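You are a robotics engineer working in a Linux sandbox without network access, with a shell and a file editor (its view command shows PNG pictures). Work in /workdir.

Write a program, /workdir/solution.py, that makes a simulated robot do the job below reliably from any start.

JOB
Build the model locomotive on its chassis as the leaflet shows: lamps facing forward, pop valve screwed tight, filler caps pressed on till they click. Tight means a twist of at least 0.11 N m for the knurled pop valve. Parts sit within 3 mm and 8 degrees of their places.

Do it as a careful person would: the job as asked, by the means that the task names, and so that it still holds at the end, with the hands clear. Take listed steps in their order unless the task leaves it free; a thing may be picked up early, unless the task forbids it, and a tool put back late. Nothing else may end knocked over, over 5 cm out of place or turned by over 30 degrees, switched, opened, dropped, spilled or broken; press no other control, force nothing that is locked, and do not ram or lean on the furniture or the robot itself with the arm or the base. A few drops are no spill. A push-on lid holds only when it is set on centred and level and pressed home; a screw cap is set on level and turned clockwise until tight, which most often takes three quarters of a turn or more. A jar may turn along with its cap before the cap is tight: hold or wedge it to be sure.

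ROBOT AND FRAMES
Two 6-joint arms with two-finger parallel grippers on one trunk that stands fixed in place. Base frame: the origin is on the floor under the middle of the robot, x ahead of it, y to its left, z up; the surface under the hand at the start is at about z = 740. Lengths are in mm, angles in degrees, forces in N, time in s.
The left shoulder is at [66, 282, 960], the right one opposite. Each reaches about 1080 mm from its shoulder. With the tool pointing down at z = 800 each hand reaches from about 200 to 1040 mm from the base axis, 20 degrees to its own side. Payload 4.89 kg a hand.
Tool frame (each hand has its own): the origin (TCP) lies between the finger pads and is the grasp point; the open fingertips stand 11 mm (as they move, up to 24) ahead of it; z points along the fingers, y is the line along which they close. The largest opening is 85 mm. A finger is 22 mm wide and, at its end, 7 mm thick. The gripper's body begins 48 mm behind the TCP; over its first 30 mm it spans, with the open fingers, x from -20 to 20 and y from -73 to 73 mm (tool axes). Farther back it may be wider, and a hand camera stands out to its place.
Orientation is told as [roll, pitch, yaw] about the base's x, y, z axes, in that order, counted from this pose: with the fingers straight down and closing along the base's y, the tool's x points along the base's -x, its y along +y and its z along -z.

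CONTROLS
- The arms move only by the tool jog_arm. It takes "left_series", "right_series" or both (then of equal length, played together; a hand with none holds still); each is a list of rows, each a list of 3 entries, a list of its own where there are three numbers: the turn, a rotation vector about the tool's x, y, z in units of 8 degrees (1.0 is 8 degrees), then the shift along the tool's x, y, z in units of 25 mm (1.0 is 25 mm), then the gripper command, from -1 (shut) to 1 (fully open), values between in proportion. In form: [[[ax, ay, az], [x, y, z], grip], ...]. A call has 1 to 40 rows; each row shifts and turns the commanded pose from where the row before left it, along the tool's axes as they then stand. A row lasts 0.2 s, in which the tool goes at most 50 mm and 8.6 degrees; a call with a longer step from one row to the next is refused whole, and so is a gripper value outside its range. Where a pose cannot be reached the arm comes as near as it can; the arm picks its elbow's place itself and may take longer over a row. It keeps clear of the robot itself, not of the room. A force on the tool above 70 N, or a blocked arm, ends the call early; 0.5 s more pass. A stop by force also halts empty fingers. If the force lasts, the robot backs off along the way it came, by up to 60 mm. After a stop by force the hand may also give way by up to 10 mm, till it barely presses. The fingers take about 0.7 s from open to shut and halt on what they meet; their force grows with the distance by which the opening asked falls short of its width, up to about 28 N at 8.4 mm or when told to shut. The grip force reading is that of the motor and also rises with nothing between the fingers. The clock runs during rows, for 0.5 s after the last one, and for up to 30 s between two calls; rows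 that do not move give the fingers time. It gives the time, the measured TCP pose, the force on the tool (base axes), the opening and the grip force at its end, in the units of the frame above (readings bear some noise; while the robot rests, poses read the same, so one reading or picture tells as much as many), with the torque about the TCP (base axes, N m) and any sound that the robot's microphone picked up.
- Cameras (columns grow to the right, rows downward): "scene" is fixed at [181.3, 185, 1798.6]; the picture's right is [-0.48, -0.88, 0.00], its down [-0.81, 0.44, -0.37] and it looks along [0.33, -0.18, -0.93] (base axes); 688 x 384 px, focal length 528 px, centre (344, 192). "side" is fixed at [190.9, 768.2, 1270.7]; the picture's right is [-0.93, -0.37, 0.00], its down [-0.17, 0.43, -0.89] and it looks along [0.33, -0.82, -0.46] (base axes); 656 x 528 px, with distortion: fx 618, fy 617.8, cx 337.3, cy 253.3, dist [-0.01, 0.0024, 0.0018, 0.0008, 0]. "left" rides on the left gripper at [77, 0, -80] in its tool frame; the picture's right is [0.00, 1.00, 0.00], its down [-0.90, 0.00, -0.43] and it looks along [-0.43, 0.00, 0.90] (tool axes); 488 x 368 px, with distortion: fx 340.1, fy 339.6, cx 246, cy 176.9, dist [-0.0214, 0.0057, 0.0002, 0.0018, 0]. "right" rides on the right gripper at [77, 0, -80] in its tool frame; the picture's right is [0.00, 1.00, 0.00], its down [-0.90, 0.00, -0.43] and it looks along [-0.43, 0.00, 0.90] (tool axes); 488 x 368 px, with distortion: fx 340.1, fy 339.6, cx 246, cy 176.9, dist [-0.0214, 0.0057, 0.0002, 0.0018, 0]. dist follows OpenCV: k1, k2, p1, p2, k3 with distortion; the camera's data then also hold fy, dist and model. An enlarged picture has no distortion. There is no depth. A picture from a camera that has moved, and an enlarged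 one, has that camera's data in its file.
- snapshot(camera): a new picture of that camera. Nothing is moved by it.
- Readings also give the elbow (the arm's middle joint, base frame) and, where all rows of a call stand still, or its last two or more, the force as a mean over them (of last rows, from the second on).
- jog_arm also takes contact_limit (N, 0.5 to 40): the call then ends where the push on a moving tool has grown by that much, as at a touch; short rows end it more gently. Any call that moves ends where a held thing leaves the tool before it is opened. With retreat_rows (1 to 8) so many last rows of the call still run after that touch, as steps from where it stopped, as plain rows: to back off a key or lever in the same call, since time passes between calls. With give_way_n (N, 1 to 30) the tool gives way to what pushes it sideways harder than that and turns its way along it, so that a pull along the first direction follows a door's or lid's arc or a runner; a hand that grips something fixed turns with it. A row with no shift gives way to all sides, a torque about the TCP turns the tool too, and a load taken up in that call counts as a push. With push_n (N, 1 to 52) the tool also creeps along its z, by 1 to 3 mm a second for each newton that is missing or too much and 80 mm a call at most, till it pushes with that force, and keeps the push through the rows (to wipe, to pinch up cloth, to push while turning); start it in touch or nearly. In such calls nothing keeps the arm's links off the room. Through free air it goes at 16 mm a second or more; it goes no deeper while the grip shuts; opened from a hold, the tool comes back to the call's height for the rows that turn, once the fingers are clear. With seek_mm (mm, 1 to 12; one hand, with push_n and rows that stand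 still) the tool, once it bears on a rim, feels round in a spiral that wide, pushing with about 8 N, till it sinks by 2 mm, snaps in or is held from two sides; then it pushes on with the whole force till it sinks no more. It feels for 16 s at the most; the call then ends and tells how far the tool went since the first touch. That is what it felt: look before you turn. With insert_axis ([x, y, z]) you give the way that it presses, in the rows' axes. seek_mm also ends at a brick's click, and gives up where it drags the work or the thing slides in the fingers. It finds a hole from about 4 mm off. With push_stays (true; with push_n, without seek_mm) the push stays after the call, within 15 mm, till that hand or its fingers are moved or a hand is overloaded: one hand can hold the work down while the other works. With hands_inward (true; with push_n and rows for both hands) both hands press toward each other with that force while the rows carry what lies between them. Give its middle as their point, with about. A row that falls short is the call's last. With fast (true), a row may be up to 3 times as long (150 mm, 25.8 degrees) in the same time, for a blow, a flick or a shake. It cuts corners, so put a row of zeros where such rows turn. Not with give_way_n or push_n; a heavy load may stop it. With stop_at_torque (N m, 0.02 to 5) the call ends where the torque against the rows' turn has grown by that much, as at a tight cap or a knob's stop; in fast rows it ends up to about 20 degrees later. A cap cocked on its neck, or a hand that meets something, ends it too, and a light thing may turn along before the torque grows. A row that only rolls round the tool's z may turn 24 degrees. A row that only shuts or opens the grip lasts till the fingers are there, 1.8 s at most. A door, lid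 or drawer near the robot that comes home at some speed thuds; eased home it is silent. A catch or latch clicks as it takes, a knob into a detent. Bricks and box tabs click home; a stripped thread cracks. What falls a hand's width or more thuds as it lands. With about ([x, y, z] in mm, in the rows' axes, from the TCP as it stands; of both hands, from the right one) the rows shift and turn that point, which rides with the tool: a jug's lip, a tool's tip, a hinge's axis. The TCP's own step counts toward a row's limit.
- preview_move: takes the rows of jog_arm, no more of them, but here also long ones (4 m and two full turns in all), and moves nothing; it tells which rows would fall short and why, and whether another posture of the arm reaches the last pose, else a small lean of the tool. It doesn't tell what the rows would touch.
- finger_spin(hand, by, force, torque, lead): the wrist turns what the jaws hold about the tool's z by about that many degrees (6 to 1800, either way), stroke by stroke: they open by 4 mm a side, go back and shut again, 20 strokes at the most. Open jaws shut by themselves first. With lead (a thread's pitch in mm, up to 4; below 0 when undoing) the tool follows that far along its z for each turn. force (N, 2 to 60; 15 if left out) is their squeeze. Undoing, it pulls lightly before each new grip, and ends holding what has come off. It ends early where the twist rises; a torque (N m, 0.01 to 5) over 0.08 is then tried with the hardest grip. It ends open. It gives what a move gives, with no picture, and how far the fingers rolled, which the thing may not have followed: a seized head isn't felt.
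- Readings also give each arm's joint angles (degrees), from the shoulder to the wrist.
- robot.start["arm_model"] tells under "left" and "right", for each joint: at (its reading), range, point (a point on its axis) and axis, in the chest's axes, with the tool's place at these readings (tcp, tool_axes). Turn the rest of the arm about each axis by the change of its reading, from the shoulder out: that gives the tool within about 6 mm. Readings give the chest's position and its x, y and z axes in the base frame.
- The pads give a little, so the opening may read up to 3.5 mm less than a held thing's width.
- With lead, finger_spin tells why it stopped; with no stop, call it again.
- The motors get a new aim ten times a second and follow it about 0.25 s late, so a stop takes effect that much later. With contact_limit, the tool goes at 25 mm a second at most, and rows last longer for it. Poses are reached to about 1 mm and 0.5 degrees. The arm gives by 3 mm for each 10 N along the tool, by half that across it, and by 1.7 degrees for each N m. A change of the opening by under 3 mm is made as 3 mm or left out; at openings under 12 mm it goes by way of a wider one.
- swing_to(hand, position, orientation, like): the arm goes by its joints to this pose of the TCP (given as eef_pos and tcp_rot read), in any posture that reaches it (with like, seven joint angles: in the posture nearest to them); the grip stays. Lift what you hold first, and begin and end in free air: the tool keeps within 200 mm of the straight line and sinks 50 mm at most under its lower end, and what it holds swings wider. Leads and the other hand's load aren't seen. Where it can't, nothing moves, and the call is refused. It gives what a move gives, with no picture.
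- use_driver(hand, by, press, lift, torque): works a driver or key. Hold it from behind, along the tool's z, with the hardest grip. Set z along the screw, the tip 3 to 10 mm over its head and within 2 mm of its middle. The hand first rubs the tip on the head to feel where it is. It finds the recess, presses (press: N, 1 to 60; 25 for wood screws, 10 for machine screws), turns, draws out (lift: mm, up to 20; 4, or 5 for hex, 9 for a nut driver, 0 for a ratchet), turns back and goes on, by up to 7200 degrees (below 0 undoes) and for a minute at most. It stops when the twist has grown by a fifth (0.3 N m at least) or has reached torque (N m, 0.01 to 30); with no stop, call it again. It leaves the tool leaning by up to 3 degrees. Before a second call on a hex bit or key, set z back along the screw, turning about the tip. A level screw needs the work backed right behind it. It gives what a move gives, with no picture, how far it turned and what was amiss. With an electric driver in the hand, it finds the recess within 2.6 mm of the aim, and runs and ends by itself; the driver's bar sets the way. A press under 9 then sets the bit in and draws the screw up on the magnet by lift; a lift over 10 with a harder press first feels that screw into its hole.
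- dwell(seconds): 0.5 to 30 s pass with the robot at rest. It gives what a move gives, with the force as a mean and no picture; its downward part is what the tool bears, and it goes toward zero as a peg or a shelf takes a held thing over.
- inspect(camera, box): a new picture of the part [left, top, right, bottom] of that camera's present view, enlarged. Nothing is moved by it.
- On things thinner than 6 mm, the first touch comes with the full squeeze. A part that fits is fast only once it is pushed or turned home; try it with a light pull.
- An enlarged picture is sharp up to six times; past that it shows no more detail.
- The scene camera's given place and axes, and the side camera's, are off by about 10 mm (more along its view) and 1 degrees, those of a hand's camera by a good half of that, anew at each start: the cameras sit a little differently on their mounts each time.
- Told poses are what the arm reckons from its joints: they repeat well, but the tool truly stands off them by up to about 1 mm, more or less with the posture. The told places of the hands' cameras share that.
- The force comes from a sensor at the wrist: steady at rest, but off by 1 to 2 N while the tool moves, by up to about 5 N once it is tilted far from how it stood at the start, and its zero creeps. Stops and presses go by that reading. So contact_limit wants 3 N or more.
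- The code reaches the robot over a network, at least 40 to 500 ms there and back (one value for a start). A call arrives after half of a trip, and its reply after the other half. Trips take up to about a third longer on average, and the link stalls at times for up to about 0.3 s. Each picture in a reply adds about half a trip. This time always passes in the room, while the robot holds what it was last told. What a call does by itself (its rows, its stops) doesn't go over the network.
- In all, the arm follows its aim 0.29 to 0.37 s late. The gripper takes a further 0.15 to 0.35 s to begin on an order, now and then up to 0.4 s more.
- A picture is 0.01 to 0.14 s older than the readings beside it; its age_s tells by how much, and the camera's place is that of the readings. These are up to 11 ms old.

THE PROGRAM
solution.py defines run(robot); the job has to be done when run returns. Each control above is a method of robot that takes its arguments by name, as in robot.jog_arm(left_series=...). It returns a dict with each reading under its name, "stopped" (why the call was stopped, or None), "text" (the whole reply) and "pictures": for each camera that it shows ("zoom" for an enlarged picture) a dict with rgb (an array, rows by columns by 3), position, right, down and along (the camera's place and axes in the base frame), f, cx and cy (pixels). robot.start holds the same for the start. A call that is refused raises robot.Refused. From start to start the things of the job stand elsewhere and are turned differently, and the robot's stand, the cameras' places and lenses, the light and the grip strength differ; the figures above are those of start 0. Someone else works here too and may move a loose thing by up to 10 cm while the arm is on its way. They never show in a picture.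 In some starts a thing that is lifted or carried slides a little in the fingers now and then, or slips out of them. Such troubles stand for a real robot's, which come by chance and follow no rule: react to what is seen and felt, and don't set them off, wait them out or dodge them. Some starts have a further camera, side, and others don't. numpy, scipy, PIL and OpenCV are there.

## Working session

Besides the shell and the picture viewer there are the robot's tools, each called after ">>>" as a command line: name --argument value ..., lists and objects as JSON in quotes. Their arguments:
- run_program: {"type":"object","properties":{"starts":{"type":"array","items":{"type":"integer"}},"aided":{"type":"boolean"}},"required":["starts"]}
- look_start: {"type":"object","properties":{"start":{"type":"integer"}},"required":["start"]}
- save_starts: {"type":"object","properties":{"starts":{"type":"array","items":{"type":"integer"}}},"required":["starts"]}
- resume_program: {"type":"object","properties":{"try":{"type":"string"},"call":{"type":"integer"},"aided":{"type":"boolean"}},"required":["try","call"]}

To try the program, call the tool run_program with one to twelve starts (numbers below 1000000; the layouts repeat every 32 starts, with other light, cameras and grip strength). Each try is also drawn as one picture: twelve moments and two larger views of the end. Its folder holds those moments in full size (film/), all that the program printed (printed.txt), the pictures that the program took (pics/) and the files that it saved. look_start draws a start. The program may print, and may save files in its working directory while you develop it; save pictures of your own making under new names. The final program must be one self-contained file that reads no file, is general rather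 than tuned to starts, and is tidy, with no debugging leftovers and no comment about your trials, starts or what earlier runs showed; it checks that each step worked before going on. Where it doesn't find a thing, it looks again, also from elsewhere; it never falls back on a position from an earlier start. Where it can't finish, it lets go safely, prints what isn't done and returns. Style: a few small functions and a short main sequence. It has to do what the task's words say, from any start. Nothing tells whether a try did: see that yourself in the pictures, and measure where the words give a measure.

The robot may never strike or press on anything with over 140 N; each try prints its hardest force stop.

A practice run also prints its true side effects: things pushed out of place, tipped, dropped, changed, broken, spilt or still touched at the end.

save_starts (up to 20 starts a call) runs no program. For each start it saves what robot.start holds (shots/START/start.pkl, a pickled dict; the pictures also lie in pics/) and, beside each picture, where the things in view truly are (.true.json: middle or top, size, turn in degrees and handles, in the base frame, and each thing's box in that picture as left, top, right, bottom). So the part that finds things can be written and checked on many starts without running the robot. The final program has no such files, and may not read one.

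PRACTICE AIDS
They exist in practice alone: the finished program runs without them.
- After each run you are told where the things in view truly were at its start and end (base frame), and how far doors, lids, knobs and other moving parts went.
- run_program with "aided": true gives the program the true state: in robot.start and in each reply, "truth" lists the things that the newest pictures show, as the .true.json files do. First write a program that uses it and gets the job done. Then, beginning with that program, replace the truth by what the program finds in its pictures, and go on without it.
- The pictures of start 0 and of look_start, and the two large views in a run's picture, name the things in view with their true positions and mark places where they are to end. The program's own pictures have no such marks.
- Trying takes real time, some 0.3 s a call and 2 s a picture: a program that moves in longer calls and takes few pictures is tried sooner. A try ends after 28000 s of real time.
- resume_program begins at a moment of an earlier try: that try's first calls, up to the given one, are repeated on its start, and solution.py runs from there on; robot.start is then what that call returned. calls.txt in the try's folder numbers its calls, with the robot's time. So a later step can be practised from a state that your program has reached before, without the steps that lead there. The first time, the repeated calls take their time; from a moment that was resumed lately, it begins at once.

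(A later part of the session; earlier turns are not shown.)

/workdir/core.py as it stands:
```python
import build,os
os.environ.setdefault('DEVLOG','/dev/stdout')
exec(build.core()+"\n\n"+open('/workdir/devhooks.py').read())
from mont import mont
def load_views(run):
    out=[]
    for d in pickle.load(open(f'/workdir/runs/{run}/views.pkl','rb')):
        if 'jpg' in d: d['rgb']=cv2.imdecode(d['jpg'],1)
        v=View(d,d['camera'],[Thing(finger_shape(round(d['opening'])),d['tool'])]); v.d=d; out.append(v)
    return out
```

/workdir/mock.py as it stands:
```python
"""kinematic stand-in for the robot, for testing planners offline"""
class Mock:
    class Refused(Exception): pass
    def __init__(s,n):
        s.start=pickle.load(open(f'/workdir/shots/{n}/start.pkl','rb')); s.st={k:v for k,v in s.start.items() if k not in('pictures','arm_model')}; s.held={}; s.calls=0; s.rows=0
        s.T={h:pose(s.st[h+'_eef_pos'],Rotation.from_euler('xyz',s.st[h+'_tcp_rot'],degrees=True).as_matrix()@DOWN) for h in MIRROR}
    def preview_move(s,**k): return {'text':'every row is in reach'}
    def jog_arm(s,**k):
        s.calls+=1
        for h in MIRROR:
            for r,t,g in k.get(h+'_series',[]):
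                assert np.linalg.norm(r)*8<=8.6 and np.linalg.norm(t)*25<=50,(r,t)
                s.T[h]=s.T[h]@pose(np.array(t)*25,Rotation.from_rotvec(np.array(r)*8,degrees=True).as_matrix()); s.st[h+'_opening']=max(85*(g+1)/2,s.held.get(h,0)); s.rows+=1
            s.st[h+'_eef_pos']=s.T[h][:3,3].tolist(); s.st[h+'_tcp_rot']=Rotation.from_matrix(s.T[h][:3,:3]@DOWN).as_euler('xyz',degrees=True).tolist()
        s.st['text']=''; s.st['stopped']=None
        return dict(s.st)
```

```bash
cd /workdir; cat src/80_gripping.py src/85_handling.py
```

```text
# ---------------------------------------------------------------- choosing grips

USUAL_GAP, NARROW_GAP = 3.0, 1.4        # room at each side of a part between the opened fingers
LEAST_ROOM = 0.7
AWKWARD = 3.6                           # the cost from which a plan is worth some effort to avoid


@dataclass
class Grips:
    tools: np.ndarray       # poses in the part's frame
    widths: np.ndarray
    holds: np.ndarray       # costs for how badly each holds
    levers: np.ndarray      # the part's weight twists it out of the fingers where this, taken level, reaches 1

    def __getitem__(self, picks):
        return Grips(*(column[picks] for column in vars(self).values()))

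    def strains(self, places):
        """For each grip and each pose of the part, costs for the tool's lean and the twist in the fingers."""
        ups = np.einsum("ni,gij->gnj", places[:, 2, :3], self.tools[:, :3, :3])
        leans, twists = angle_between(ups, -Z), np.linalg.norm(np.cross(self.levers[:, None], ups), axis=2)
        return np.where((leans < 95) & (twists < 1), (leans / 55) ** 2 + 4 * twists ** 2, np.inf)


def pinch_grips(kind, axis, spans, frame, axes):
    """The columns of the grips for one pinch and one orientation of the tool."""
    low, high = np.array(spans, float).T
    width, middle = (high - low) @ axis, (high + low) / 2
    patch = grid(*[[middle[k]] if axis[k] else spaced(*spans[k], max(0.5, (high - low)[k] / 30)) for k in range(3)])
    x, _, z = ((patch - middle) @ axes).T
    aside, tip = grid((x.max() + 7) * np.linspace(-1, 1, 9),
                      z.min() + np.array([2.5, 4, 5.5, 7, 9, 11, 13.5, 16, 19, 23, 28, 34])).T
    bites = np.minimum(10.5 - np.abs(x - aside[:, None]), tip[:, None] - z) * (tip[:, None] - z < 37)
    shares = (bites > 0.3) / np.maximum((bites > 0.3).sum(1, keepdims=True), 1)
    means = shares @ patch
    spreads = np.sqrt(np.maximum(shares @ np.sum(patch ** 2, 1) - np.sum(means ** 2, 1), 0))
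    levers = apply(inverse(frame), kind.balance) - means
    costs = (3 / (spreads + 1) + (4 + kind.weight) / (np.maximum(bites.max(1), 0) + 0.5) + np.abs(shares @ x - aside) / 20
             + np.linalg.norm(levers[:, :2], axis=1) / 50)
    wide = (apply(inverse(frame), kind.cloud) - middle) @ axes
    wide = wide[np.abs(np.abs(wide[:, 1]) - width / 2 - 9.5) < 9]
    blocked = ((np.abs(wide[:, 0] - aside[:, None]) < 11) & (wide[:, 2] < tip[:, None])).any(1)
    good = (costs < 3.2) & ~blocked
    tools = frame @ poses(middle + np.c_[aside, 0 * tip, tip - tip_reach(width)] @ axes.T, [axes] * len(tip))
    levers = levers @ axes * (kind.weight / 30 / (spreads + 1))[:, None]
    return tools[good], np.full(good.sum(), width), costs[good], levers[good]


def grips_from(kind, pinches):
    found = []
    for axis, spans, frame in pinches:
        angles = [0] if axis is Z and len(kind.twins) == ROUND else [*range(0, 360, 15), 170, 175, 185, 190]
        for angle, sign in grid(angles, (1, -1) if axis is Z or len(kind.twins) == 1 else (1,)):
            z = turn(axis, angle) @ (X if axis is Z else Z)
            found.append(pinch_grips(kind, axis, spans, frame, np.c_[np.cross(sign * axis, z), sign * axis, z]))
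    return Grips(*map(np.concatenate, zip(*found)))


@lru_cache(maxsize=None)
def grips_for(kind):
    return grips_from(kind, kind.pinches)


def rough_grips(part):
    """Grips across the part's whole outline as it lies; it may turn between the fingers as they close."""
    kind, pinches = part.shape, []
    for yaw in range(0, 180, 15):
        frame = pose(kind.balance, level(part)[:3, :3].T @ turn(Z, yaw))
        ways = apply(inverse(frame), kind.hull)[:, 1]
        if np.ptp(ways) < OPEN - 2 * USUAL_GAP:
            pinches.append(pinch(Y, (-4, 4), (ways.min(), ways.max()), (-3, 3), frame=frame))
    return grips_from(kind, pinches)


@dataclass
class Plan:
    hand: Hand
    grip: np.ndarray        # the tool in the part's frame
    width: float
    opening: float          # of the fingers on their way to the part
    start: np.ndarray       # the part where it is taken
    end: np.ndarray         # the part where it is let go
    way: np.ndarray         # the direction that it comes from to get there
    cost: float
    slack: float = 4.0      # how much farther than planned the fingers may close


def opened(width, gap=USUAL_GAP):
    return min(width + 2 * gap, OPEN)


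def tightness(gap):
    return np.where(gap > LEAST_ROOM, 1.6 / np.clip(gap, LEAST_ROOM, 4) - 0.4, np.inf)


def first_costs(hand, grips, places, gap, way, things):
    """For each grip and place: costs for the posture and for repeating a failure, and for crowded fingertips."""
    costs = grips.strains(places)
    tight, (g, n) = np.full(costs.shape, np.inf), np.nonzero(np.isfinite(costs))
    tools = places[n] @ grips.tools[g]
    margins = np.min([joints_for(hand.side, pose(offset) @ tools)[1] for offset in (O, 45 * way + 20 * Z)], axis=0)
    beyond = np.maximum(tools[:, 1, 3] * MIRROR[hand.side][1], 0)
    repeats = sum(np.exp(-np.sum(((tools - tried)[:, :3] / [0.6, 0.6, 0.6, 25]) ** 2, (1, 2))) for tried in hand.tried)
    costs[g, n] += 1.5 / np.maximum(margins, 1.5) + beyond / 300 + 0.7 * repeats
    g, n, tools, least = (column[margins > 1.5] for column in (g, n, tools, np.full(len(g), 4.0)))
    for x, sign, out in grid((-11, 11), (-1, 1), (0, gap + 7.5)) if len(g) else ():
        corners = np.c_[x + 0 * least, sign * (grips.widths[g] / 2 + out), tip_reach(grips.widths[g]), 1 + 0 * least]
        least = np.minimum(least, gaps(pose(), np.einsum("nij,nj->ni", tools, corners) * [1, 1, 1, 0], things, 4.0))
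    tight[g, n] = tightness(least)
    return costs, tight


def working_room(side, tool, width, gap, direction, things):
    """The least room that the hand has while its fingers work at this pose, and on its way there."""
    least, wide = 4.0, opened(width, gap)
    for way, opening in ((0, wide), (0, width), (10, wide), (25, wide), (50, wide)):
        if least > LEAST_ROOM:
            least = hand_room(side, shifted(tool, way * direction), opening, things, least)
    return least


def plan_grip(hand, part, grips, gap, ends, way, things):
    """The best of the grips that takes the part as it lies and lets it go at one of the end poses, or None.

    Costs start out as hopeful guesses, which are put right one by one for whichever grip is in the lead."""
    places, spaces, ways = [level(part) @ part.shape.twins, np.array(ends)], (gap, USUAL_GAP), (Z, way)
    grips = grips[np.isfinite(grips.strains(places[1])).any(1)]
    grips = grips[np.isfinite(sum(first_costs(hand, grips, places[0], gap, Z, things))).any(1)]
    costs, tight = zip(*[first_costs(hand, grips, places[k], spaces[k], ways[k], things) for k in (0, 1)])
    checked, doubts = [np.zeros(cost.shape, bool) for cost in costs], [np.zeros(cost.shape) for cost in costs]
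    best, holds = [(cost + more).min(1) for cost, more in zip(costs, tight)], grips.holds + (USUAL_GAP - gap) / 2
    for _ in range(1500):
        totals = holds + best[0] + best[1]
        if np.isinf(totals).all():
            break
        g = totals.argmin()
        grip, width = grips.tools[g], grips.widths[g]
        picks = [(costs[k][g] + tight[k][g] + doubts[k][g]).argmin() for k in (0, 1)]
        unchecked = [k for k in (0, 1) if not checked[k][g, picks[k]]]
        if unchecked:
            k = unchecked[0]
            pick, tool = picks[k], places[k][picks[k]] @ grip
            least = working_room(hand.side, tool, width, spaces[k], way if k else -tool[:3, 2], things)
            alike = (np.abs(grips.tools - grip)[:, :3, :3].max((1, 2)) < 1e-6) & (grips.widths == width)
            doubts[k][alike & ~checked[k][:, pick], pick] += 0.15 * min(tightness(least) - tight[k][g, pick], 2.0)
            tight[k][g, pick], doubts[k][g, pick], checked[k][g, pick] = tightness(least), 0, True
            tight[k][alike & (np.linalg.norm((grips.tools - grip)[:, :3, 3], axis=1) < -least), pick] = np.inf
            best[k][alike] = (costs[k][alike] + tight[k][alike] + doubts[k][alike]).min(1)
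        elif room(grip, hand_balls(round(width) + 2), [Thing(part.shape, pose())]) > 0.3:
            return Plan(hand, grip, width, opened(width, gap), places[0][picks[0]], places[1][picks[1]], way, totals[g])
        else:
            holds[g] = np.inf
    return None


def level(part):
    """The part's pose; a round part's is rolled about its axis until its y is level."""
    if len(part.shape.twins) < ROUND:
        return part.pose
    z = part.pose[:3, 2]
    y = unit(np.cross(Z, z) + 1e-6 * Y)
    return pose(part.pose[:3, 3], np.c_[np.cross(y, z), y, z])


def best_plan(bench, part, grips, ends, way=Z, foreseen=()):
    plans, things = [], [*bench.things(part), *foreseen]
    for gap in (USUAL_GAP, NARROW_GAP):
        if all(plan.cost > AWKWARD for plan in plans):
            plans += filter(None, [plan_grip(hand, part, grips, gap, ends, way, things) for hand in bench.hands])
    return min(plans, key=lambda plan: plan.cost + 0.3 * is_parked(plan.hand), default=None)


def will_be_shut_in(bench, part):
    """Whether the model will be in the way of taking the part when its turn comes."""
    last = max(k for k, step in enumerate(bench.steps) if step.kind is part.shape)
    model = [Thing(step.kind, bench.seat(step)) for step in bench.steps[:last]]
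    ends = level(part) @ part.shape.twins
    now, later = (best_plan(bench, part, grips_for(part.shape), ends, Z, foreseen) for foreseen in ([], model))
    LOG(*["  shut in?", part.shape.name, now and now.cost, later and later.cost] * int(not later or not now or later.cost > now.cost + 0.3))
    return now and (not later or later.cost > now.cost + 1.2)


# ---------------------------------------------------------------- turning parts over

def grounded(kind, T):
    return shifted(T, -apply(T, kind.hull)[:, 2].min() * Z)


def ground_costs(kind, T):
    """For each grip, the cost of holding the part at this pose over bare level ground."""
    grips, places = grips_for(kind), T @ kind.twins
    costs = grips.strains(places)
    for width in np.unique(grips.widths):
        spans, these = np.array(hand_boxes(width) + hand_boxes(opened(width))), grips.widths == width
        ups = np.einsum("ni,gij->gnj", places[:, 2], grips.tools[these])
        lows = ups[..., :3] @ spans.mean(2).T - np.abs(ups[..., :3]) @ np.ptp(spans, axis=2).T / 2
        costs[these] += tightness(ups[..., 3] + (lows - np.tile(EXTRA_ROOM, 2)).min(2) - 0.2)
    return costs.min(1)


def releases(kind, rest):
    """Poses, a little raised or tilted at most, from which a part drops into this rest, each with a cost for the drop."""
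    found = [(shifted(rest, drop * Z), drop / 5) for drop in (0, 3, 6)]
    for axis in (Y, -Y) if len(kind.twins) == ROUND else (Y, -Y, X, -X):
        tilted = [grounded(kind, pose(O, turn(axis, angle)) @ rest) for angle in range(0, 90, 10)]
        heights = np.array([apply(T, kind.balance)[2] for T in tilted])
        if heights[2] < heights[0] - 1:
            return []                   # it would not stay standing
        found += [(tilted[k], 0.8 + (heights[k] - heights[0]) / 20) for k in (2, 4, 6) if all(np.diff(heights[:k + 3]) > 0)]
    return found


@lru_cache(maxsize=None)
def ways_to_set_down(kind):
    """For each rest: the cost of getting the part ready from there, and its releases with each grip's cost for them."""
    holds, up = grips_for(kind).holds, X if kind in (DOOR, BUFFER) else Z
    ways = [[(T, drop + ground_costs(kind, T)) for T, drop in releases(kind, rest)] for rest in kind.rests]
    takings = np.array([holds + ground_costs(kind, rest) for rest in kind.rests])
    left = np.where(kind.rests[:, 2, :3] @ up == np.max(kind.rests[:, 2, :3] @ up), 0, 30.0)
    for _ in range(3):
        onward = np.min([costs + left[k] for k, each in enumerate(ways) for _, costs in each], axis=0)
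        left = np.minimum(left, 1 + (takings + onward).min(1))
    return list(zip(left, ways))


def free_spot(bench, part, near):
    """A place on the mat with room all round the part, near to a point and handy to the robot."""
    spots = apply(bench.frame, grid(range(-320, 321, 20), range(-150, 61, 15), [MAT_TOP]))
    standing = [thing for thing in bench.things(part) if apply(thing.pose, thing.shape.hull)[:, 2].max() > spots[0, 2] + 1]
    clear = np.min([gaps(pose(height * Z), np.c_[spots, np.zeros(len(spots))], standing, 200.0) for height in (5, 50)], 0)
    far = np.linalg.norm(spots - near, axis=1) / 600 + ((np.linalg.norm(spots[:, :2], axis=1) - 540) / 280) ** 4
    crowded = 60 / np.clip(clear - part.shape.radius, 1, 90)
    return spots[np.argmin(far + crowded + bench.rng.random(len(far)) / 4)]


def plan_setting_down(bench, part):
    """A move to a free spot that turns the part readier to go on, or else leaves it lying as it does, or None."""
    kind, spot = part.shape, free_spot(bench, part, part.centre)
    places = [pose(spot, turn(Z, yaw)) for yaw in bench.rng.permutation(18) * 20]
    as_it_lies = grounded(kind, pose(O, level(part)[:3, :3]) @ pose(-kind.centre))
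    grips, halves = grips_for(kind), kind.twins[::max(len(kind.twins) // 2, 1)]
    taking, options = grips.holds + ground_costs(kind, as_it_lies), []
    now = (kind.rests[:, None] @ kind.twins @ inverse(as_it_lies))[..., 2, 2].max(1).argmax()
    for left, ways in ways_to_set_down(kind):
        if left < ways_to_set_down(kind)[now][0] - 0.5:
            options += sorted([(left + np.min(taking + costs), T) for T, costs in ways], key=lambda option: option[0])[:4]
    for total, T in sorted(options, key=lambda option: option[0])[:8]:
        plan = total < np.inf and best_plan(bench, part, grips, [place @ T @ half for place in places for half in halves])
        LOG("  setting down", kind.name, total, T[2].round(2), plan and plan.cost)
        if plan and plan.cost < total + 2:
            return plan
    ends = [place @ as_it_lies @ half for place in places[:3] for half in halves]
    plan = best_plan(bench, part, grips, ends)
    LOG("  as it lies", plan and plan.cost)
    if not plan:
        plan = best_plan(bench, part, rough_grips(part), ends)
        LOG("  rough", plan and plan.cost)
        return plan and replace(plan, slack=plan.width - 4, cost=plan.cost + AWKWARD)
    return plan
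# ---------------------------------------------------------------- handling parts

def grasp(bench, plan, part):
    """Closes the fingers on the part; returns the pose at which they found it."""
    hand, kind = plan.hand, part.shape
    LOG("  plan", hand.side, "cost", plan.cost, "w", plan.width, "grip", plan.grip[:3, 3], "leans", [angle_between((T @ plan.grip)[:3, 2], -Z).round() for T in (plan.start, plan.end)])
    hand.tried.append(plan.start @ plan.grip)
    make_way_for(bench, hand)
    ready_fingers(bench, hand, plan.opening)
    tool = plan.start @ plan.grip
    above = way_out(bench, hand, tool, -tool[:3, 2], 30)
    travel(bench, hand, advanced(above, -8))
    hand.slide(above, 4.0)
    start = last_look(bench, hand, part) @ plan.start
    tool = start @ plan.grip
    hand.slide(advanced(tool, -20), 8.0)
    if not hand.slide(tool, 5.0, contact_limit=6):
        if np.linalg.norm((hand.pose - tool)[:3, 3]) > 2:
            raise Setback(f"the fingers met something on their way to the {kind.name}")
        hand.slide(advanced(hand.pose, -2))
    hand.set_fingers(0)
    LOG("  gripped", kind.name, "opening", hand.opening, "of", plan.width, "miss", P6(inverse(tool) @ hand.pose), "F", hand.force)
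    if not -plan.slack < hand.opening - plan.width < 2:
        raise Setback(f"the fingers did not close on the {kind.name}")
    return start


def take(bench, plan, part):
    """Grips the part and lifts it clear."""
    hand, kind, start = plan.hand, part.shape, grasp(bench, plan, part)
    hand.load, hand.width = (part, centred_between_fingers(inverse(hand.pose) @ start, plan.grip)), hand.opening
    if abs(start[2, 2]) < 0.15 and start[2, 3] > bench.floor(start[:3, 3]) + 25 and kind in (DOOR, BUFFER):
        hand.slide(shifted(hand.pose, (kind.depth + 4) * start[:3, 2]), 4.0)          # out of the hole that it sticks in
    hand.slide(way_out(bench, hand, hand.pose, Z, 12), 5.0)
    LOG("  weight", kind.name, kind.weight, hand.note(bench.robot.dwell(seconds=0.5))["text"][:0], hand.force)


def last_look(bench, hand, part):
    """Makes sure that the part still lies under the fingers; returns the small motion that corrects its pose."""
    view, others = hand.view(apply(part.pose, part.shape.hull)), bench.things(part)
    T = fit_edges(part.shape, part.pose, [view], others, prior=leeway([1.5, 1.5, 0.3], [0.5, 0.5, 1.5]))
    support, count = edge_support(part.shape, T, [view], others)
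    LOG("  last look", view.index, support, count, P6(T @ inverse(part.pose))[3:], apply(T, part.shape.centre) - part.centre)
    if count > 25 and support < 0.3:
        raise Setback(f"the {part.shape.name} is no longer where it was")
    motion, part.pose = T @ inverse(part.pose), T
    return motion


def centred_between_fingers(held, grip):
    """The fingers square a part to themselves as they close."""
    closing = held[:3, :3] @ grip[:3, 1]
    squared = pose(O, aligning(closing, Y)) @ held
    return shifted(squared, -apply(squared, grip[:3, 3])[1] * Y)


def check_grip(bench, hand):
    """Looks how the part sits in the fingers, for it may have slid. The greater the slide, the clearer it has to show."""
    part, axes = hand.load[0], hand.pose[:3, :3]
    view, others = hand.view(apply(part.pose, part.shape.hull)), bench.things(part)
    sinking, pads = unit(axes[2, 1] * axes[:, 1] - Z), apply(hand.pose, (tip_reach(hand.opening) - 6) * Z)

    def belief(T):
        motion = T @ inverse(part.pose)
        return (even_support(part.shape, T, view, others) - np.linalg.norm(turn_vector(motion)) / 130
                - np.linalg.norm(apply(motion, pads) - pads) / 45)

    fits = [fit_edges(part.shape, part.pose, [view], others, prior=leeway([0.5, 0.15, 0.5], [0.7, 1.5, 0.7], axes))]
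    if belief(fits[0]) < 0.55:
        prior = leeway([4, 0.15, 0.7], [0.7, 8, 0.7], np.c_[sinking, axes[:, 1], np.cross(sinking, axes[:, 1])])
        fits += [fit_edges(part.shape, nudged(part.pose, np.r_[way * sinking, angle * axes[:, 1]], pads), [view], others,
                           prior=prior) for way, angle in grid((0, 3, 7), range(-24, 25, 6))]
    T = max(fits, key=belief)
    LOG("  in hand", view.index, belief(fits[0]), belief(T), (apply(T, part.shape.centre) - part.centre) @ axes, turn_vector(T @ inverse(part.pose)) @ axes)
    if belief(T) > 0.25:
        hand.load, part.pose = (part, inverse(hand.pose) @ T), T


def carry_over(bench, hand, end, way, height):
    """Brings the held part to this height over its place, and makes sure that the hand can follow it down."""
    part, above = hand.load[0], way_out(bench, hand, hand.holding_at(end), way, height + 8)
    travel(bench, hand, shifted(above, 6 * way))
    hand.slide(above, 3.0)
    check_grip(bench, hand)
    if hand_room(hand.side, hand.holding_at(end), hand.opening, bench.things(part)) < -1:
        raise Setback(f"the {part.shape.name} has slid too far in the fingers")


def let_go(bench, hand, way=Z):
    """Opens the fingers and backs the hand out into free air."""
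    hand.load = None
    hand.set_fingers(opened(hand.opening))
    back = -hand.pose[:3, 2]

    def roominess(direction):
        return sum(min(spare_room(bench, hand, shifted(hand.pose, far * direction)), 2.5) for far in (3, 7, 12, 18, 26, 40))

    direction = max((back, way, Z, unit(back + way), unit(back + Z)), key=roominess)
    hand.slide(way_out(bench, hand, hand.pose, direction, 30), 6.0)


def set_down(bench, hand, end):
    """Lowers the held part on to the mat and lets it go."""
    carry_over(bench, hand, end, Z, 4)
    hand.slide(hand.holding_at(shifted(end, 6 * Z)), 5.0, contact_limit=5)
    hand.slide(hand.holding_at(shifted(end, -6 * Z)), 2.0, contact_limit=3)
    let_go(bench, hand)


def put_aside(bench, hand):
    """Sets the held part down on a free spot, turned as near as can be to the way it is held."""
    part = hand.load[0]
    spot, things = free_spot(bench, part, part.centre - 250 * Y * MIRROR[hand.side]), bench.things(part)
    up = part.pose[2, :3]
    rest = min((rest @ twin for rest in part.shape.rests for twin in part.shape.twins), key=lambda T: -T[2, :3] @ up)
    hanging = pose(O, part.pose[:3, :3]) @ pose(-part.shape.centre)
    ends = [pose(spot + lift * Z, turn(Z, yaw)) @ T for lift in (0, 5, 10, 20) for yaw in range(0, 360, 30)
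            for T in (rest, shifted(hanging, -apply(hanging, part.shape.hull)[:, 2].min() * Z))]
    set_down(bench, hand, max(ends, key=lambda T: min(hand_room(hand.side, hand.holding_at(T), hand.opening + 6, things), 1)))


def rearrange(bench, part, most=np.inf):
    """Moves a part to where it lies handier, if that costs no more than so much; tells whether it did."""
    plan = plan_setting_down(bench, part)
    if not plan or plan.cost > most:
        return False
    take(bench, plan, part)
    set_down(bench, plan.hand, plan.end)
    bench.moves += 1
    return True


def clear_round(bench, part):
    """Moves away the nearest neighbour that hems the part in."""
    def gap(other):
        return room(part.pose, balls_of(part.shape), [other], 60.0)

    for other in sorted((other for other in bench.loose if other is not part and gap(other) < 60), key=gap):
        if not examine(bench, other):
            return bench.lose(other)
        if rearrange(bench, other):
            return None
    raise Setback(f"the {part.shape.name} cannot be gripped where it lies")


def recover(bench):
    """Leaves both hands empty and in free air."""
    for hand in bench.hands:
        for _ in range(4):
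            try:
                if hand.holds:
                    hand.slide(way_out(bench, hand, hand.pose, Z, 0), 5.0, contact_limit=10)
                    put_aside(bench, hand)
            except Setback as setback:
                print(f"Not set down yet: {setback}.")
        if hand.load:
            bench.lose(hand.load[0])
        if hand.load or spare_room(bench, hand, hand.pose) < 9:
            let_go(bench, hand)
```

```bash
cd /workdir; cat src/90_building.py; cat build.py; cat S
```

```text
# ---------------------------------------------------------------- building

TIGHT = 0.15                # N m, safely over the 0.11 that the pop valve needs


def find_seat(bench, hand, step):
    """The step's place as the hand's camera sees it from here; the chassis may have crept."""
    chassis, others = bench.chassis, bench.things(bench.chassis)
    view = hand.view(apply(bench.seat(step), grid(*[(-55, 55)] * 2, (-30, 10))))
    T = fit_edges(CHASSIS, chassis.pose, [view], others, prior=leeway([1.5, 1.5, 0.01], [0.01, 0.01, 0.4]))
    support, count = edge_support(CHASSIS, T, [view], others)
    LOG("  chassis", view.index, support, count, (apply(T, step.place[:3, 3]) - bench.seat(step)[:3, 3]), P6(inverse(bench.frame) @ T))
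    if support > 0.4 and count > 25:
        bench.move_chassis(T)
    return bench.seat(step)


def look_at_chassis(bench):
    """Measures anew where the chassis stands."""
    hand, chassis, views = hand_for(bench, bench.chassis.centre), bench.chassis, []
    for _ in range(2):
        views.append(next_view(bench, hand, chassis, views, (280, 340), (12, 30)))
    others, reaches, prior = bench.things(chassis), (8, 6, 4, 2.5, 1.5, 1, 0.6, 0.4), leeway([10, 10, 0.01], [0.01, 0.01, 3])
    fits = [fit_edges(CHASSIS, chassis.pose, views, others, reaches[first:], prior) for first in (0, 2, 4)]
    supports = [edge_support(CHASSIS, T, views, others)[0] for T in fits]
    LOG("  chassis anew", views[0].index, np.round(supports, 2), P6(inverse(chassis.pose) @ fits[np.argmax(supports)]), P6(inverse(bench.frame) @ fits[np.argmax(supports)]))
    if max(supports) > 0.35:
        bench.move_chassis(fits[np.argmax(supports)])
    bench.jostled = False


def insert(bench, plan, step):
    """Sets the held part on its place, feeling for it if need be, until it has sunk home."""
    hand, kind, way = plan.hand, step.kind, plan.way
    twin, part = inverse(bench.seat(step)) @ plan.end, hand.load[0]
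    hand.tried.append(plan.end @ plan.grip)

    def height():
        return (part.pose - end)[:3, 3] @ way - kind.proud

    for _ in range(2):
        carry_over(bench, hand, bench.seat(step) @ twin, way, kind.depth)
        bench.begun, bench.jostled = step, bench.jostled or way[2] < 0.5
        end = find_seat(bench, hand, step) @ twin
        hand.slide(hand.holding_at(shifted(end, (kind.depth + 4) * way)), 5.0, contact_limit=5)
        hand.slide(hand.holding_at(shifted(end, -3 * way)), 2.0, contact_limit=4)
        LOG("    touch", P6(inverse(end) @ part.pose), "F", hand.force, "op", hand.opening)
        if height() > kind.depth + 5:
            raise Setback(f"something is in the way of the {kind.name}")
        before = np.inf
        while 1.0 < height() < before - 1.5:
            before = height()
            hand.push(-way, 8, rows=8)
            LOG("    push", P6(inverse(end) @ part.pose), "F", hand.force)
        if height() > 1.8:
            bench.jostled = True
            hand.push(-way, 12, seek_mm=4)
            LOG("    seek", P6(inverse(end) @ part.pose), "F", hand.force)
        if height() <= 1.8:
            return hand.tried.clear()
        hand.slide(shifted(hand.pose, (kind.depth + 4) * way), 4.0)
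    raise Setback(f"the {kind.name} would not go on")


def put_on(bench, step, part):
    """Puts the part on its place, or else makes it easier to get at."""
    kind, goal = step.kind, bench.seat(step)
    plan = best_plan(bench, part, grips_for(kind), goal @ kind.twins, goal[:3, 2])
    cost = plan.cost if plan else np.inf
    if cost > AWKWARD + bench.moves and rearrange(bench, part, cost):
        return
    if not plan:
        return clear_round(bench, part)
    take(bench, plan, part)
    for hand in bench.hands:
        hand.clicked = False
    insert(bench, plan, step)
    part.pose = advanced(bench.seat(step) @ inverse(goal) @ plan.end, kind.proud)
    let_go(bench, plan.hand, plan.way)


def screw_tight(bench, valve):
    """Turns the valve clockwise until it has twice refused to go further."""
    valve.pose = pose(valve.pose[:3, 3], bench.chassis.pose[:3, :3])
    grips = grips_from(VALVE, VALVE.pinches[:1])
    plan = best_plan(bench, valve, grips[np.abs(grips.tools[:, :2, 2:]).max((1, 2)) < 0.01], valve.pose @ VALVE.twins)
    if not plan:
        raise Setback("the pop valve cannot be gripped for turning")
    hand, refusals = plan.hand, 0
    grasp(bench, plan, valve)
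    top = hand.pose[2, 3]
    for _ in range(8):
        reply = hand.note(bench.robot.finger_spin(hand=hand.side, by=720, torque=TIGHT, lead=1.5))
        refusals = refusals + 1 if "rose to the torque" in reply["text"] else 0
        LOG("  sunk", top - hand.pose[2, 3], hand.force)
        if refusals == 2:
            break
    valve.pose = shifted(valve.pose, (hand.pose[2, 3] - top) * Z)
    let_go(bench, hand)
    return refusals == 2


def press_home(bench, cap, seat):
    """Presses a cap down with the shut fingertips; tells whether it has clicked, or is felt to be fully down."""
    hand, reach = hand_for(bench, cap.centre), cap.shape.hull[:, 2].max() + tip_reach(0)
    over = cap.pose[:3, 3] + (reach + 10) * Z
    tool = max((pose(over, turn(Z, yaw) @ DOWN) for yaw in range(0, 360, 15)),
               key=lambda T: min(hand_room(hand.side, advanced(T, 10), 0, bench.things(cap)), 8)
               - np.linalg.norm(turn_vector(T @ inverse(hand.pose))) / 100)
    ready_fingers(bench, hand, 0)
    travel(bench, hand, advanced(tool, -8))
    hand.slide(advanced(tool, 4), 3.0)
    hand.slide(advanced(tool, 14), 2.0, contact_limit=4)
    LOG("  touched", hand.pose[2, 3] - tip_reach(0) - 13 - bench.frame[2, 3], hand.force)
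    for force in (34, 45):
        hand.push(-Z, force, rows=10)
        clicked = any(each.clicked for each in bench.hands)
        LOG("  pressed", clicked, hand.pose[2, 3] - tip_reach(0) - 13 - bench.frame[2, 3], hand.force)
        if clicked:
            break
    home = clicked or hand.pose[2, 3] - reach < seat[2, 3] - 0.3
    hand.slide(advanced(tool, -25))
    cap.pose = shifted(cap.pose, home * (seat - cap.pose)[2, 3] * Z)
    return home


def in_place(bench, step, part, proud=0.0):
    """Whether the part, as last seen, has sunk on to its pegs, or stands no more than so much too high on them."""
    kind, offsets = step.kind, inverse(bench.seat(step) @ step.kind.twins) @ part.pose
    shift = apply(inverse(bench.seat(step)), part.centre) - kind.centre
    angle = (angle_between(offsets[0][:3, 2], Z) if len(offsets) == ROUND
             else min(np.linalg.norm(turn_vector(offset)) for offset in offsets))
    LOG(*["  in place?", kind.name, shift, angle] * int(np.linalg.norm(shift) < 20))
    return np.linalg.norm(shift[:2]) < 3.5 and -3.5 < shift[2] < 2.3 + proud and angle < 7.5


def part_on_seat(bench, step):
    """The part that is seen to sit on the step's place, or None."""
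    supposed = Thing(step.kind, advanced(bench.seat(step), step.kind.proud))
    near = [part for part in bench.loose if part.shape is step.kind and np.linalg.norm(part.centre - supposed.centre) < 15]
    part = near[0] if near else supposed
    if not examine(bench, part, search=False) or not in_place(bench, step, part, step.kind.proud):
        return None
    bench.loose += [part] * (not near)
    return part


def attempt(bench, step):
    """Takes a step of the leaflet one stage on, and enters it as built once it has been seen to be right."""
    kind = step.kind
    if bench.jostled:
        look_at_chassis(bench)
    part = bench.begun is step and part_on_seat(bench, step) or find_part(bench, kind, bench.seat(step)[:3, 3])
    if not in_place(bench, step, part, kind.proud):
        return put_on(bench, step, part)
    if kind.proud and not (screw_tight(bench, part) if kind is VALVE else press_home(bench, part, bench.seat(step))):
        raise Setback(f"the {kind.name} is not fast yet")
    if not kind.proud or examine(bench, part, search=False) and in_place(bench, step, part):
        bench.loose.remove(part)
        bench.built[step] = part
    return None


def safely(bench, action, *arguments):
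    """Runs an action; after a setback it leaves the hands empty and clear."""
    try:
        action(bench, *arguments)
    except (Setback, ValueError, bench.robot.Refused) as setback:
        print(f"Setback: {setback}.")
        LOG("SETBACK", setback, traceback.format_exc() if isinstance(setback, ValueError) else "")
        bench.jostled = True
        recover(bench)


def fetch_out(bench, part):
    if not (examine(bench, part) and (not rearrange(bench, part) or examine(bench, part))):
        bench.lose(part)


def lay_out(bench):
    """Finds all the parts, and moves those into the open that the growing model would shut in."""
    for _ in range(3):
        if any(map(bench.missing, LARGEST_FIRST)):
            survey(bench)
    bench.fixed += [Thing(STAND, part.pose) for part in bench.loose if part.shape is FRONT and part.pose[2, 2] > 0.95]
    for _ in range(3):
        shut_in = [part for part in bench.loose if will_be_shut_in(bench, part)]
        for part in shut_in:
            safely(bench, fetch_out, part)
        while bench.lost:
            look_around(bench, bench.lost.pop())
        if not shut_in:
            break


def carry_out(bench, step):
    """Does one step, starting afresh after each setback."""
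    bench.moves = 0
    for hand in bench.hands:
        hand.tried.clear()
    for count in range(20):
        LOG("=====", step.kind.name)
        if count in (8, 14):
            bench.duds.clear()
            safely(bench, survey)
        safely(bench, attempt, step)
        if step in bench.built:
            return
    raise Setback(f"the {step.kind.name} could not be put on")


def check_model(bench):
    """Looks the model over from all round, and strikes off the steps whose part may have shifted since."""
    hand, views = hand_for(bench, bench.chassis.centre), []
    whole = Thing(Shape(box(MOTLEY, (-125, 140), (-55, 55), (-25, 110))), bench.chassis.pose)
    for face in (at(1, 0, 1), at(0, -1, 1), at(-1, 0, 1), at(0, 1, 3)):
        aim(bench, hand, whole, [], (330, 400), (15, 30, 45), bench.frame[:3, :3] @ face)
        views += hand.quarters()
    for step, part in list(bench.built.items()):
        others = bench.things(part)
        T = fit_edges(part.shape, part.pose, views, others, prior=leeway(3, 4))
        support, count = edge_support(part.shape, T, views, others)
        LOG("  check", step.kind.name, support, count, P6(inverse(part.pose) @ T))
        if count > 30 and (support < 0.35 or np.linalg.norm(apply(T, part.shape.centre) - part.centre) > 3):
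            bench.loose.append(bench.built.pop(step))


def build(bench):
    """Carries out the steps that are still to do, in the leaflet's order."""
    for step in bench.steps:
        if step not in bench.built:
            carry_out(bench, step)


def run(robot):
    bench = Bench(robot)
    try:
        get_bearings(bench)
        lay_out(bench)
        build(bench)
        check_model(bench)
        build(bench)
    except (Setback, ValueError, robot.Refused) as setback:
        print(f"Stopped: {setback}.")
    try:
        recover(bench)
        for hand in bench.hands:
            park(bench, hand)
    except (Setback, robot.Refused) as setback:
        print(f"The arms stay where they are: {setback}.")
    undone = [step.kind.name for step in bench.steps if step not in bench.built]
    print("Not done: " + ", ".join(undone) + "." if undone else "The locomotive is built.")
"""python3 build.py [extra dev files...] : joins src/*.py into solution.py; with extras it is a dev build that logs"""
import sys,glob,re
def core(): return "\n\n".join(open(f).read() for f in sorted(glob.glob('/workdir/src/*.py')))
if __name__=='__main__':
    s=core()
    if len(sys.argv)>1:
        s+="\n\n"+open('/workdir/devhooks.py').read()+"".join("\n\n"+open(f).read() for f in sys.argv[1:] if f!='dev')
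    else:
        s=re.sub(r'^ *LOG\(.*\n','',s,flags=re.M)
        assert 'LOG' not in s
    compile(s,'solution.py','exec')
    open('/workdir/solution.py','w').write(s); print(len(s.splitlines()),'lines')
#!/bin/bash
# S RUNNO : summary of the troubles in all starts of a run
for d in /workdir/runs/$1_*; do r=$(basename $d); echo "== $r $(tail -1 $d/log.txt | cut -c1-18)"; /workdir/L $r | grep -E "SETBACK|seek \[|leant|crack|Traceback|Error|short" | cut -c1-${W:-150}; /workdir/L $r | grep " check " | sed 's/.*check //' | awk -F'[][]' '{split($2,a," "); n=split($1,b," "); if (b[n-1]<0.5 || a[1]^2+a[2]^2+a[3]^2>6) print "   check", $0}'; done
```

```bash
cd /workdir; ls runs | tail -42 | tr '\n' ' '; echo; for d in runs/0[12]*; do r=$(basename $d); [ -f $d/log.txt ] && ./L $r 2>/dev/null | grep -A6 -E "rough [0-9]" | grep -E "rough|gripped|SETBACK|plan" | cut -c1-140 | sed "s/^/$r /"; done | head -50; cat devhooks.py | head -60
```

```text
006_start14 007_start14 008_start14 009_start14 010_start14 011_start14 012_start14 013_start14 014_start0 014_start1 014_start3 015_start0 016_start0 016_start1 017_start1 017_start13 017_start3 017_start4 018_start1 018_start13 018_start3 018_start4 019_start2 019_start5 019_start6 019_start7 019_start8 019_start9 020_start6 021_start6 022_start0 022_start10 022_start11 022_start12 022_start14 022_start15 023_start35 023_start36 023_start37 023_start38 023_start42 023_start45 
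018_start13 1776#863 rough 5.88
018_start13 1776#863 plan left cost 9.48 w 21.35 grip [-3.51 -12.57 30.54] leans [(5.0), (5.0)]
018_start13 1793#873 gripped lamp opening 18.3 of 21.35 miss [-0.3 -0.6 -0.01 0.02 0.29 -0.35] F [-0.2 0.2 1. ]
018_start3 2124#1087 rough 2.71
018_start3 2124#1087 plan right cost 6.31 w 30.87 grip [-19.74 2.86 5.58] leans [(15.0), (15.0)]
018_start3 2134#1095 gripped buffer opening 21.3 of 30.87 miss [0.07 -0. -0.08 0.26 -0.08 -0.21] F [0.2 -0.8 -0.2]
018_start3 2586#1336 rough 2.17
018_start3 2586#1336 plan right cost 5.77 w 28.85 grip [-19.27 -1.24 8.72] leans [(5.0), (5.0)]
018_start3 2599#1344 gripped buffer opening 21.3 of 28.85 miss [-0.42 -0.23 -0.29 0.19 -0.22 0.21] F [0. -1. -1.1]
018_start3 2668#1379 rough 2.5
018_start3 2668#1379 plan right cost 6.1 w 21.78 grip [-20.5 0.03 2.61] leans [(5.0), (5.0)]
018_start3 2682#1388 gripped buffer opening 13.7 of 21.78 miss [0.61 -0.05 -0.47 0.19 0.03 -0.09] F [0.5 -0.5 -0.1]
019_start6 2481#1664 rough 3.42
019_start6 2481#1664 plan right cost 7.02 w 22.03 grip [4.56 -7.71 29.44] leans [(10.0), (10.0)]
019_start6 2488#1672 gripped lamp opening 22.1 of 22.03 miss [0.71 0.45 0.16 0.16 -0.18 -0.03] F [-0.4 -0.5 0.9]
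019_start6 2714#1911 rough 7.91
019_start6 2714#1911 plan right cost 11.51 w 25.28 grip [20.93 -15.59 14.36] leans [(60.0), (60.0)]
019_start6 2721#1919 gripped lamp opening 20.0 of 25.28 miss [-0.05 0.03 -0.58 0.07 0.2 0.35] F [-1.9 -0.3 -0.4]
019_start9 1243#614 rough 1.63
019_start9 1243#614 plan right cost 5.23 w 36.04 grip [-19.2 2.3 4.98] leans [(0.0), (0.0)]
019_start9 1250#622 gripped buffer opening 34.8 of 36.04 miss [0.29 -0.38 -0.15 0.1 -0. 0.13] F [0. -0.6 -0.1]
022_start15 1072#408 rough 1.4
022_start15 1072#408 plan left cost 5.0 w 32.25 grip [-16.94 1.29 12.76] leans [(0.0), (0.0)]
022_start15 1083#416 gripped pop valve opening 31.5 of 32.25 miss [0.14 -0.06 0.64 -0.17 -0.19 -0.08] F [0. 0. 1.]
023_start38 931#623 rough 1.57
023_start38 931#623 plan right cost 5.17 w 36.11 grip [-19.11 0.64 5.21] leans [(0.0), (0.0)]
023_start38 937#631 gripped buffer opening 34.4 of 36.11 miss [0.64 -0.59 -2.33 -0.23 0.1 0.06] F [0.7 -1. 7.6]
023_start38 939#632 SETBACK the buffer has left the fingers 
023_start42 960#605 rough 2.17
023_start42 960#605 plan right cost 5.77 w 45.24 grip [-19.62 -0.6 22.16] leans [(10.0), (10.0)]
023_start42 968#613 gripped gas tank opening 44.8 of 45.24 miss [-0.24 0.8 0.19 -0.16 -0.1 0.33] F [0.4 -0.3 0.5]
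import builtins, time, pickle, os, traceback
_LOG = None; _T0 = time.time(); _NOW = [0.0, 0]; SAVED = []
np.set_printoptions(precision=2, suppress=True, linewidth=200)
def LOG(*a):
    global _LOG
    if not a: return
    if _LOG is None: _LOG = open(os.environ.get("DEVLOG", "log.txt"), "w")
    a = [round(float(x), 2) if isinstance(x, (float, np.floating)) else x for x in a]
    builtins.print("[%4.0f %4.0f #%d]" % (time.time() - _T0, _NOW[0], _NOW[1]), *a, file=_LOG, flush=True)
def P6(T): return np.r_[T[:3, 3], turn_vector(T)].round(2)
class Spy:
    """passes calls on, counts them and logs stops and sounds"""
    def __init__(s, robot): s._r = robot; s.start = robot.start; s.Refused = robot.Refused; s.last = robot.start
    def __getattr__(s, name):
        f = getattr(s._r, name)
        def call(**k):
            r = f(**k); _NOW[1] += 1; s.last = r
            if 'time_s' in r: _NOW[0] = r['time_s']
            extra = {n: v for n, v in r.items() if not n.startswith(('left', 'right', 'chest')) and n not in ('text', 'pictures', 'time_s', 'truth', 'stops so far') and v}
            if extra or name == 'finger_spin' or 'seek_mm' in k or 'out of reach' in r['text'] or 'fall short' in r['text']:
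                LOG('   <', name, {n: v for n, v in k.items() if 'series' not in n}, extra, '|', ' / '.join(l for l in r['text'].splitlines() if not l.startswith(('left_', 'right_', 'chest', 'time_s', 'left joints', 'right joints')))[:330])
            return r
        return call
_view = Hand.view_of
def _saved_view(self, *a):
    v = _view(self, *a); v.index = len(SAVED); v.call = _NOW[1]
    SAVED.append(dict(call=_NOW[1], side=self.side, jpg=cv2.imencode('.png', v.rgb, [cv2.IMWRITE_PNG_COMPRESSION, 1])[1], f=v.f, cx=v.middle[0], cy=v.middle[1], camera=v.camera, tool=self.pose, opening=self.opening,
                      truth=self.robot.last.get('truth'), known=[(getattr(t.shape, 'name', ''), t.pose.copy()) for t in (BENCH[0].loose + list(BENCH[0].built.values()))], nloose=len(BENCH[0].loose),
                      frame=BENCH[0].frame.copy(), chassis=BENCH[0].chassis.pose.copy(), cast=self.cast, held=self.load and self.load[0].shape.name, by=traceback.extract_stack()[-4:-1][::-1].__repr__().count('overlook') and 'overlook' or [f.name for f in traceback.extract_stack()[-5:-1]]))
    return v
Hand.view_of = _saved_view
BENCH = []
_init = Bench.__init__
def _binit(self, robot): _init(self, robot); BENCH[:] = [self]
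Bench.__init__ = _binit
def dump(): pickle.dump(SAVED, open('views.pkl', 'wb'))
def overlay(view, things, scale=1, others=()):
    im = cv2.resize(view.rgb, None, fx=scale, fy=scale, interpolation=cv2.INTER_CUBIC)
    for t in things:
        e = visible_edges(t.shape, t.pose, view, [o for o in others if o is not t])
        for u in view.project(apply(t.pose, e[:, :3])): cv2.circle(im, tuple(np.round((u + .5) * scale - .5).astype(int)), 0 if scale < 2 else 1, (0, 255, 255), -1)
    return im
_run = run
def run(robot):
    try: _run(Spy(robot))
    except Exception: LOG(traceback.format_exc())
    dump()
```

```bash
cd /workdir; cat scene.py; cat vw.py; cat sim.py | head -120
```

```text
"""rebuilds bench + evidence from saved views"""
import glob
exec(open('truth.py').read()); exec(open('mock.py').read())
_D={}
def saved(run):
    if run not in _D:
        _D.clear(); _D[run]=pickle.load(open(sorted(glob.glob('/workdir/runs/'+run+'*'))[0]+'/views.pkl','rb'))
    return _D[run]
def view_at(run,i):
    d=dict(saved(run)[i])
    if 'jpg' in d: d['rgb']=cv2.imdecode(d['jpg'],1)
    v=View(d,d['camera'],[Thing(finger_shape(round(d['opening'])),d['tool'])]); v.d=d; v.index=i; return v
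def bench_at(run,i):
    d=saved(run)[i]; b=Bench(Mock(0)); b.settle(d['frame']); b.leaflet.shape=LEAFLET; b.chassis.pose=d.get('chassis',d['frame']); th=[Thing(KN[n],T) for n,T in d['known']]; n=d.get('nloose',len(th))
    b.loose=th[:n]; b.built=dict(zip(b.steps,th[n:])); return b
def target(b,v,kind=None):
    c=[t for t in (*b.loose,*b.built.values()) if kind in (None,t.shape)]
    return min(c,key=lambda t:np.linalg.norm(v.project(t.centre)-v.size/2))
"""vw.py RUN idx... : pictures (with O=1 overlays of known parts) """
import sys
from core import *
exec(open('truth.py').read())
import glob
run=sorted(glob.glob('runs/'+sys.argv[1]+'*'))[0]; D=pickle.load(open(run+'/views.pkl','rb')); ims=[]
for i in sys.argv[2:]:
    d=D[int(i)]
    if 'jpg' in d: d['rgb']=cv2.imdecode(d['jpg'],1)
    v=View(d,d['camera'],[Thing(finger_shape(round(d['opening'])),d['tool'])])
    th=[Thing(KN[n],T) for n,T in d['known']]+([Thing(CHASSIS,d['chassis'])] if 'chassis' in d else [])
    im=overlay(v,[t for t in th if v.shows(t.centre,-200)],1,th) if os.environ.get('O') else v.rgb.copy()
    cv2.putText(im,i,(2,14),0,0.5,(255,255,0),1); ims.append(im)
mont(ims,int(os.environ.get('C',4)),'v/a.png',float(os.environ.get('S',0.8)))
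"""planning statistics on random scenes, with ideal sight and physics"""
import core,sys
from core import *
exec(open('scene.py').read())
G=core.__dict__
class Dummy:
    index=0
    def __init__(s,h): s.eye=(h.pose@h.mount)[:3,3]
Hand.view=lambda s,p=None: Dummy(s)
def examine_(bench,part,search=True):
    hand=hand_for(bench,part.centre); vs=[]
    for k in range(2): vs.append(next_view(bench,hand,part,vs,face=part.pose[:3,0] if part.shape.badge and vs and part.pose[2,0]>-.5 else None))
    return True
G['examine']=examine_; G['last_look']=lambda b,h,p: pose(); G['check_grip']=lambda b,h: None; G['find_seat']=lambda b,h,s: b.seat(s); G['survey']=lambda b: None; G['look_at_chassis']=lambda b: None
_sf=Hand.set_fingers
W=[0]
def sf(s,o):
    s.robot._r.held[s.side]=W[0] if o==0 else 0; W[0]=0; _sf(s,o)
Hand.set_fingers=sf
_g=grasp; COSTS=[]
def g_(b,plan,part):
    COSTS.append((part.shape.name,round(float(plan.cost),1),int(plan.opening-plan.width<5)))
    hand=plan.hand; old=Hand.set_fingers
    def sf2(s,o):
        if o==0: W[0]=plan.width
        old(s,o)
    Hand.set_fingers=sf2
    try: return _g(b,plan,part)
    finally: Hand.set_fingers=old
G['grasp']=g_
_sd=set_down
def sd_(b,hand,end):
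    part=hand.load[0]; kind=part.shape
    carry_over(b,hand,end,Z,4); hand.slide(hand.holding_at(end),5.); let_go(b,hand)
    up=end[2,:3]; best=None
    for rest in kind.rests:
        for T,c in releases(kind,rest):
            for tw in kind.twins:
                a=angle_between((T@tw)[2,:3],up)+c*.01
                if best is None or a<best[0]: best=a,rest@tw
    R=aligning(end[:3,:3]@best[1][2,:3],Z)@end[:3,:3]; T=grounded(kind,pose(O,R)); c=apply(end,kind.centre)
    part.pose=shifted(T,at(*(c-apply(T,kind.centre))[:2],b.floor(c)))
G['set_down']=sd_
def spin(**k): m.st['text']='rose to the torque'; return dict(m.st)
def scene(seed):
    rng=np.random.default_rng(seed); global m
    m=Mock(int(rng.integers(16))); m.finger_spin=spin; m.dwell=lambda **k: dict(m.st,text=''); m.st['heard']=None
    b=Bench(Spy(m)); b.settle(true_frame(int(rng.integers(16))))
    b.leaflet.shape=LEAFLET
    for s in sorted(b.steps,key=lambda s:-s.kind.radius):
        kind=s.kind
        if kind is DOOR and rng.random()<.5: b.loose.append(Thing(kind,b.frame@IN_HOLDER)); continue
        up=max(kind.rests,key=lambda r:r[2,2])
        rest=up if (kind.radius>35 or kind is SMOKEBOX or rng.random()<.4) and kind not in (DOOR,BUFFER) else min(kind.rests,key=lambda r:apply(r,kind.balance)[2]+rng.random()*float(os.environ.get('WILD',6))+99*(r is up or abs(r[2,2])>.99)*(rng.random()<.8))
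        gap=rng.choice([1,4,8,15]) if kind.radius<35 and rest is not up else 15
        while 1:
            spot=apply(b.frame,at(rng.uniform(-340,340),rng.uniform(-180,95),MAT_TOP)); T=pose(spot,turn(Z,rng.uniform(0,360)))@rest
            r=room(shifted(T,.5*Z),balls_of(kind),[t for t in b.things() if t.shape.colours[0]!=MAT and t.shape.half[0]<500],40.)
            if r>gap and (r<25 or rng.random()<.5): break
        b.loose.append(Thing(kind,T))
    return b
_ph=press_home
def ph(b,cap,seat):
    b.hands[0].clicked=True; return _ph(b,cap,seat)
G['press_home']=ph
_st=screw_tight
def st(b,v):
    r=_st(b,v); v.pose=shifted(v.pose,-VALVE.proud*Z); return r
G['screw_tight']=st
def la(b,part): part.pose=shifted(grounded(part.shape,pose(O,part.shape.rests[0][:3,:3])),free_spot(b,part)); b.loose.append(part)
G['look_around']=la
_tr=travel; NF=[0]
def tr(b,hand,target):
    try: _tr(b,hand,target)
    except Setback:
        NF[0]+=1
        pickle.dump(dict(frame=b.frame,loose=[(p.shape.name,p.pose) for p in b.loose],built=[(p.shape.name,p.pose) for p in b.built.values()],side=hand.side,hands=[(h.pose,h.opening,h.asked) for h in b.hands],load=hand.load and (b.loose.index(hand.load[0]),hand.load[1]),target=target),open(f'/tmp/noway_{SEED}_{NF[0]}.pkl','wb')); raise
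G['travel']=tr
if __name__=='__main__':
  for seed in map(int,sys.argv[1:]):
    SEED=seed; t0=time.time(); b=scene(seed); COSTS.clear(); print('--- scene',seed,P6(b.frame),flush=True)
    lay_out(b)
    for step in b.steps:
        try: carry_out(b,step)
        except Setback as e:
            p=min([p for p in b.loose if p.shape is step.kind],key=lambda p:np.linalg.norm(p.centre-b.seat(step)[:3,3]),default=None)
            print('FAILED',e,p and (P6(inverse(b.frame)@p.pose),p.pose[2,:3]))
            if p: p.pose=b.seat(step); b.loose.remove(p); b.built[step]=p
    print('   %.0fs'%(time.time()-t0),'grasps',len(COSTS),'costly',[c for c in COSTS if c[1]>3.6 or c[2]],flush=True)
```

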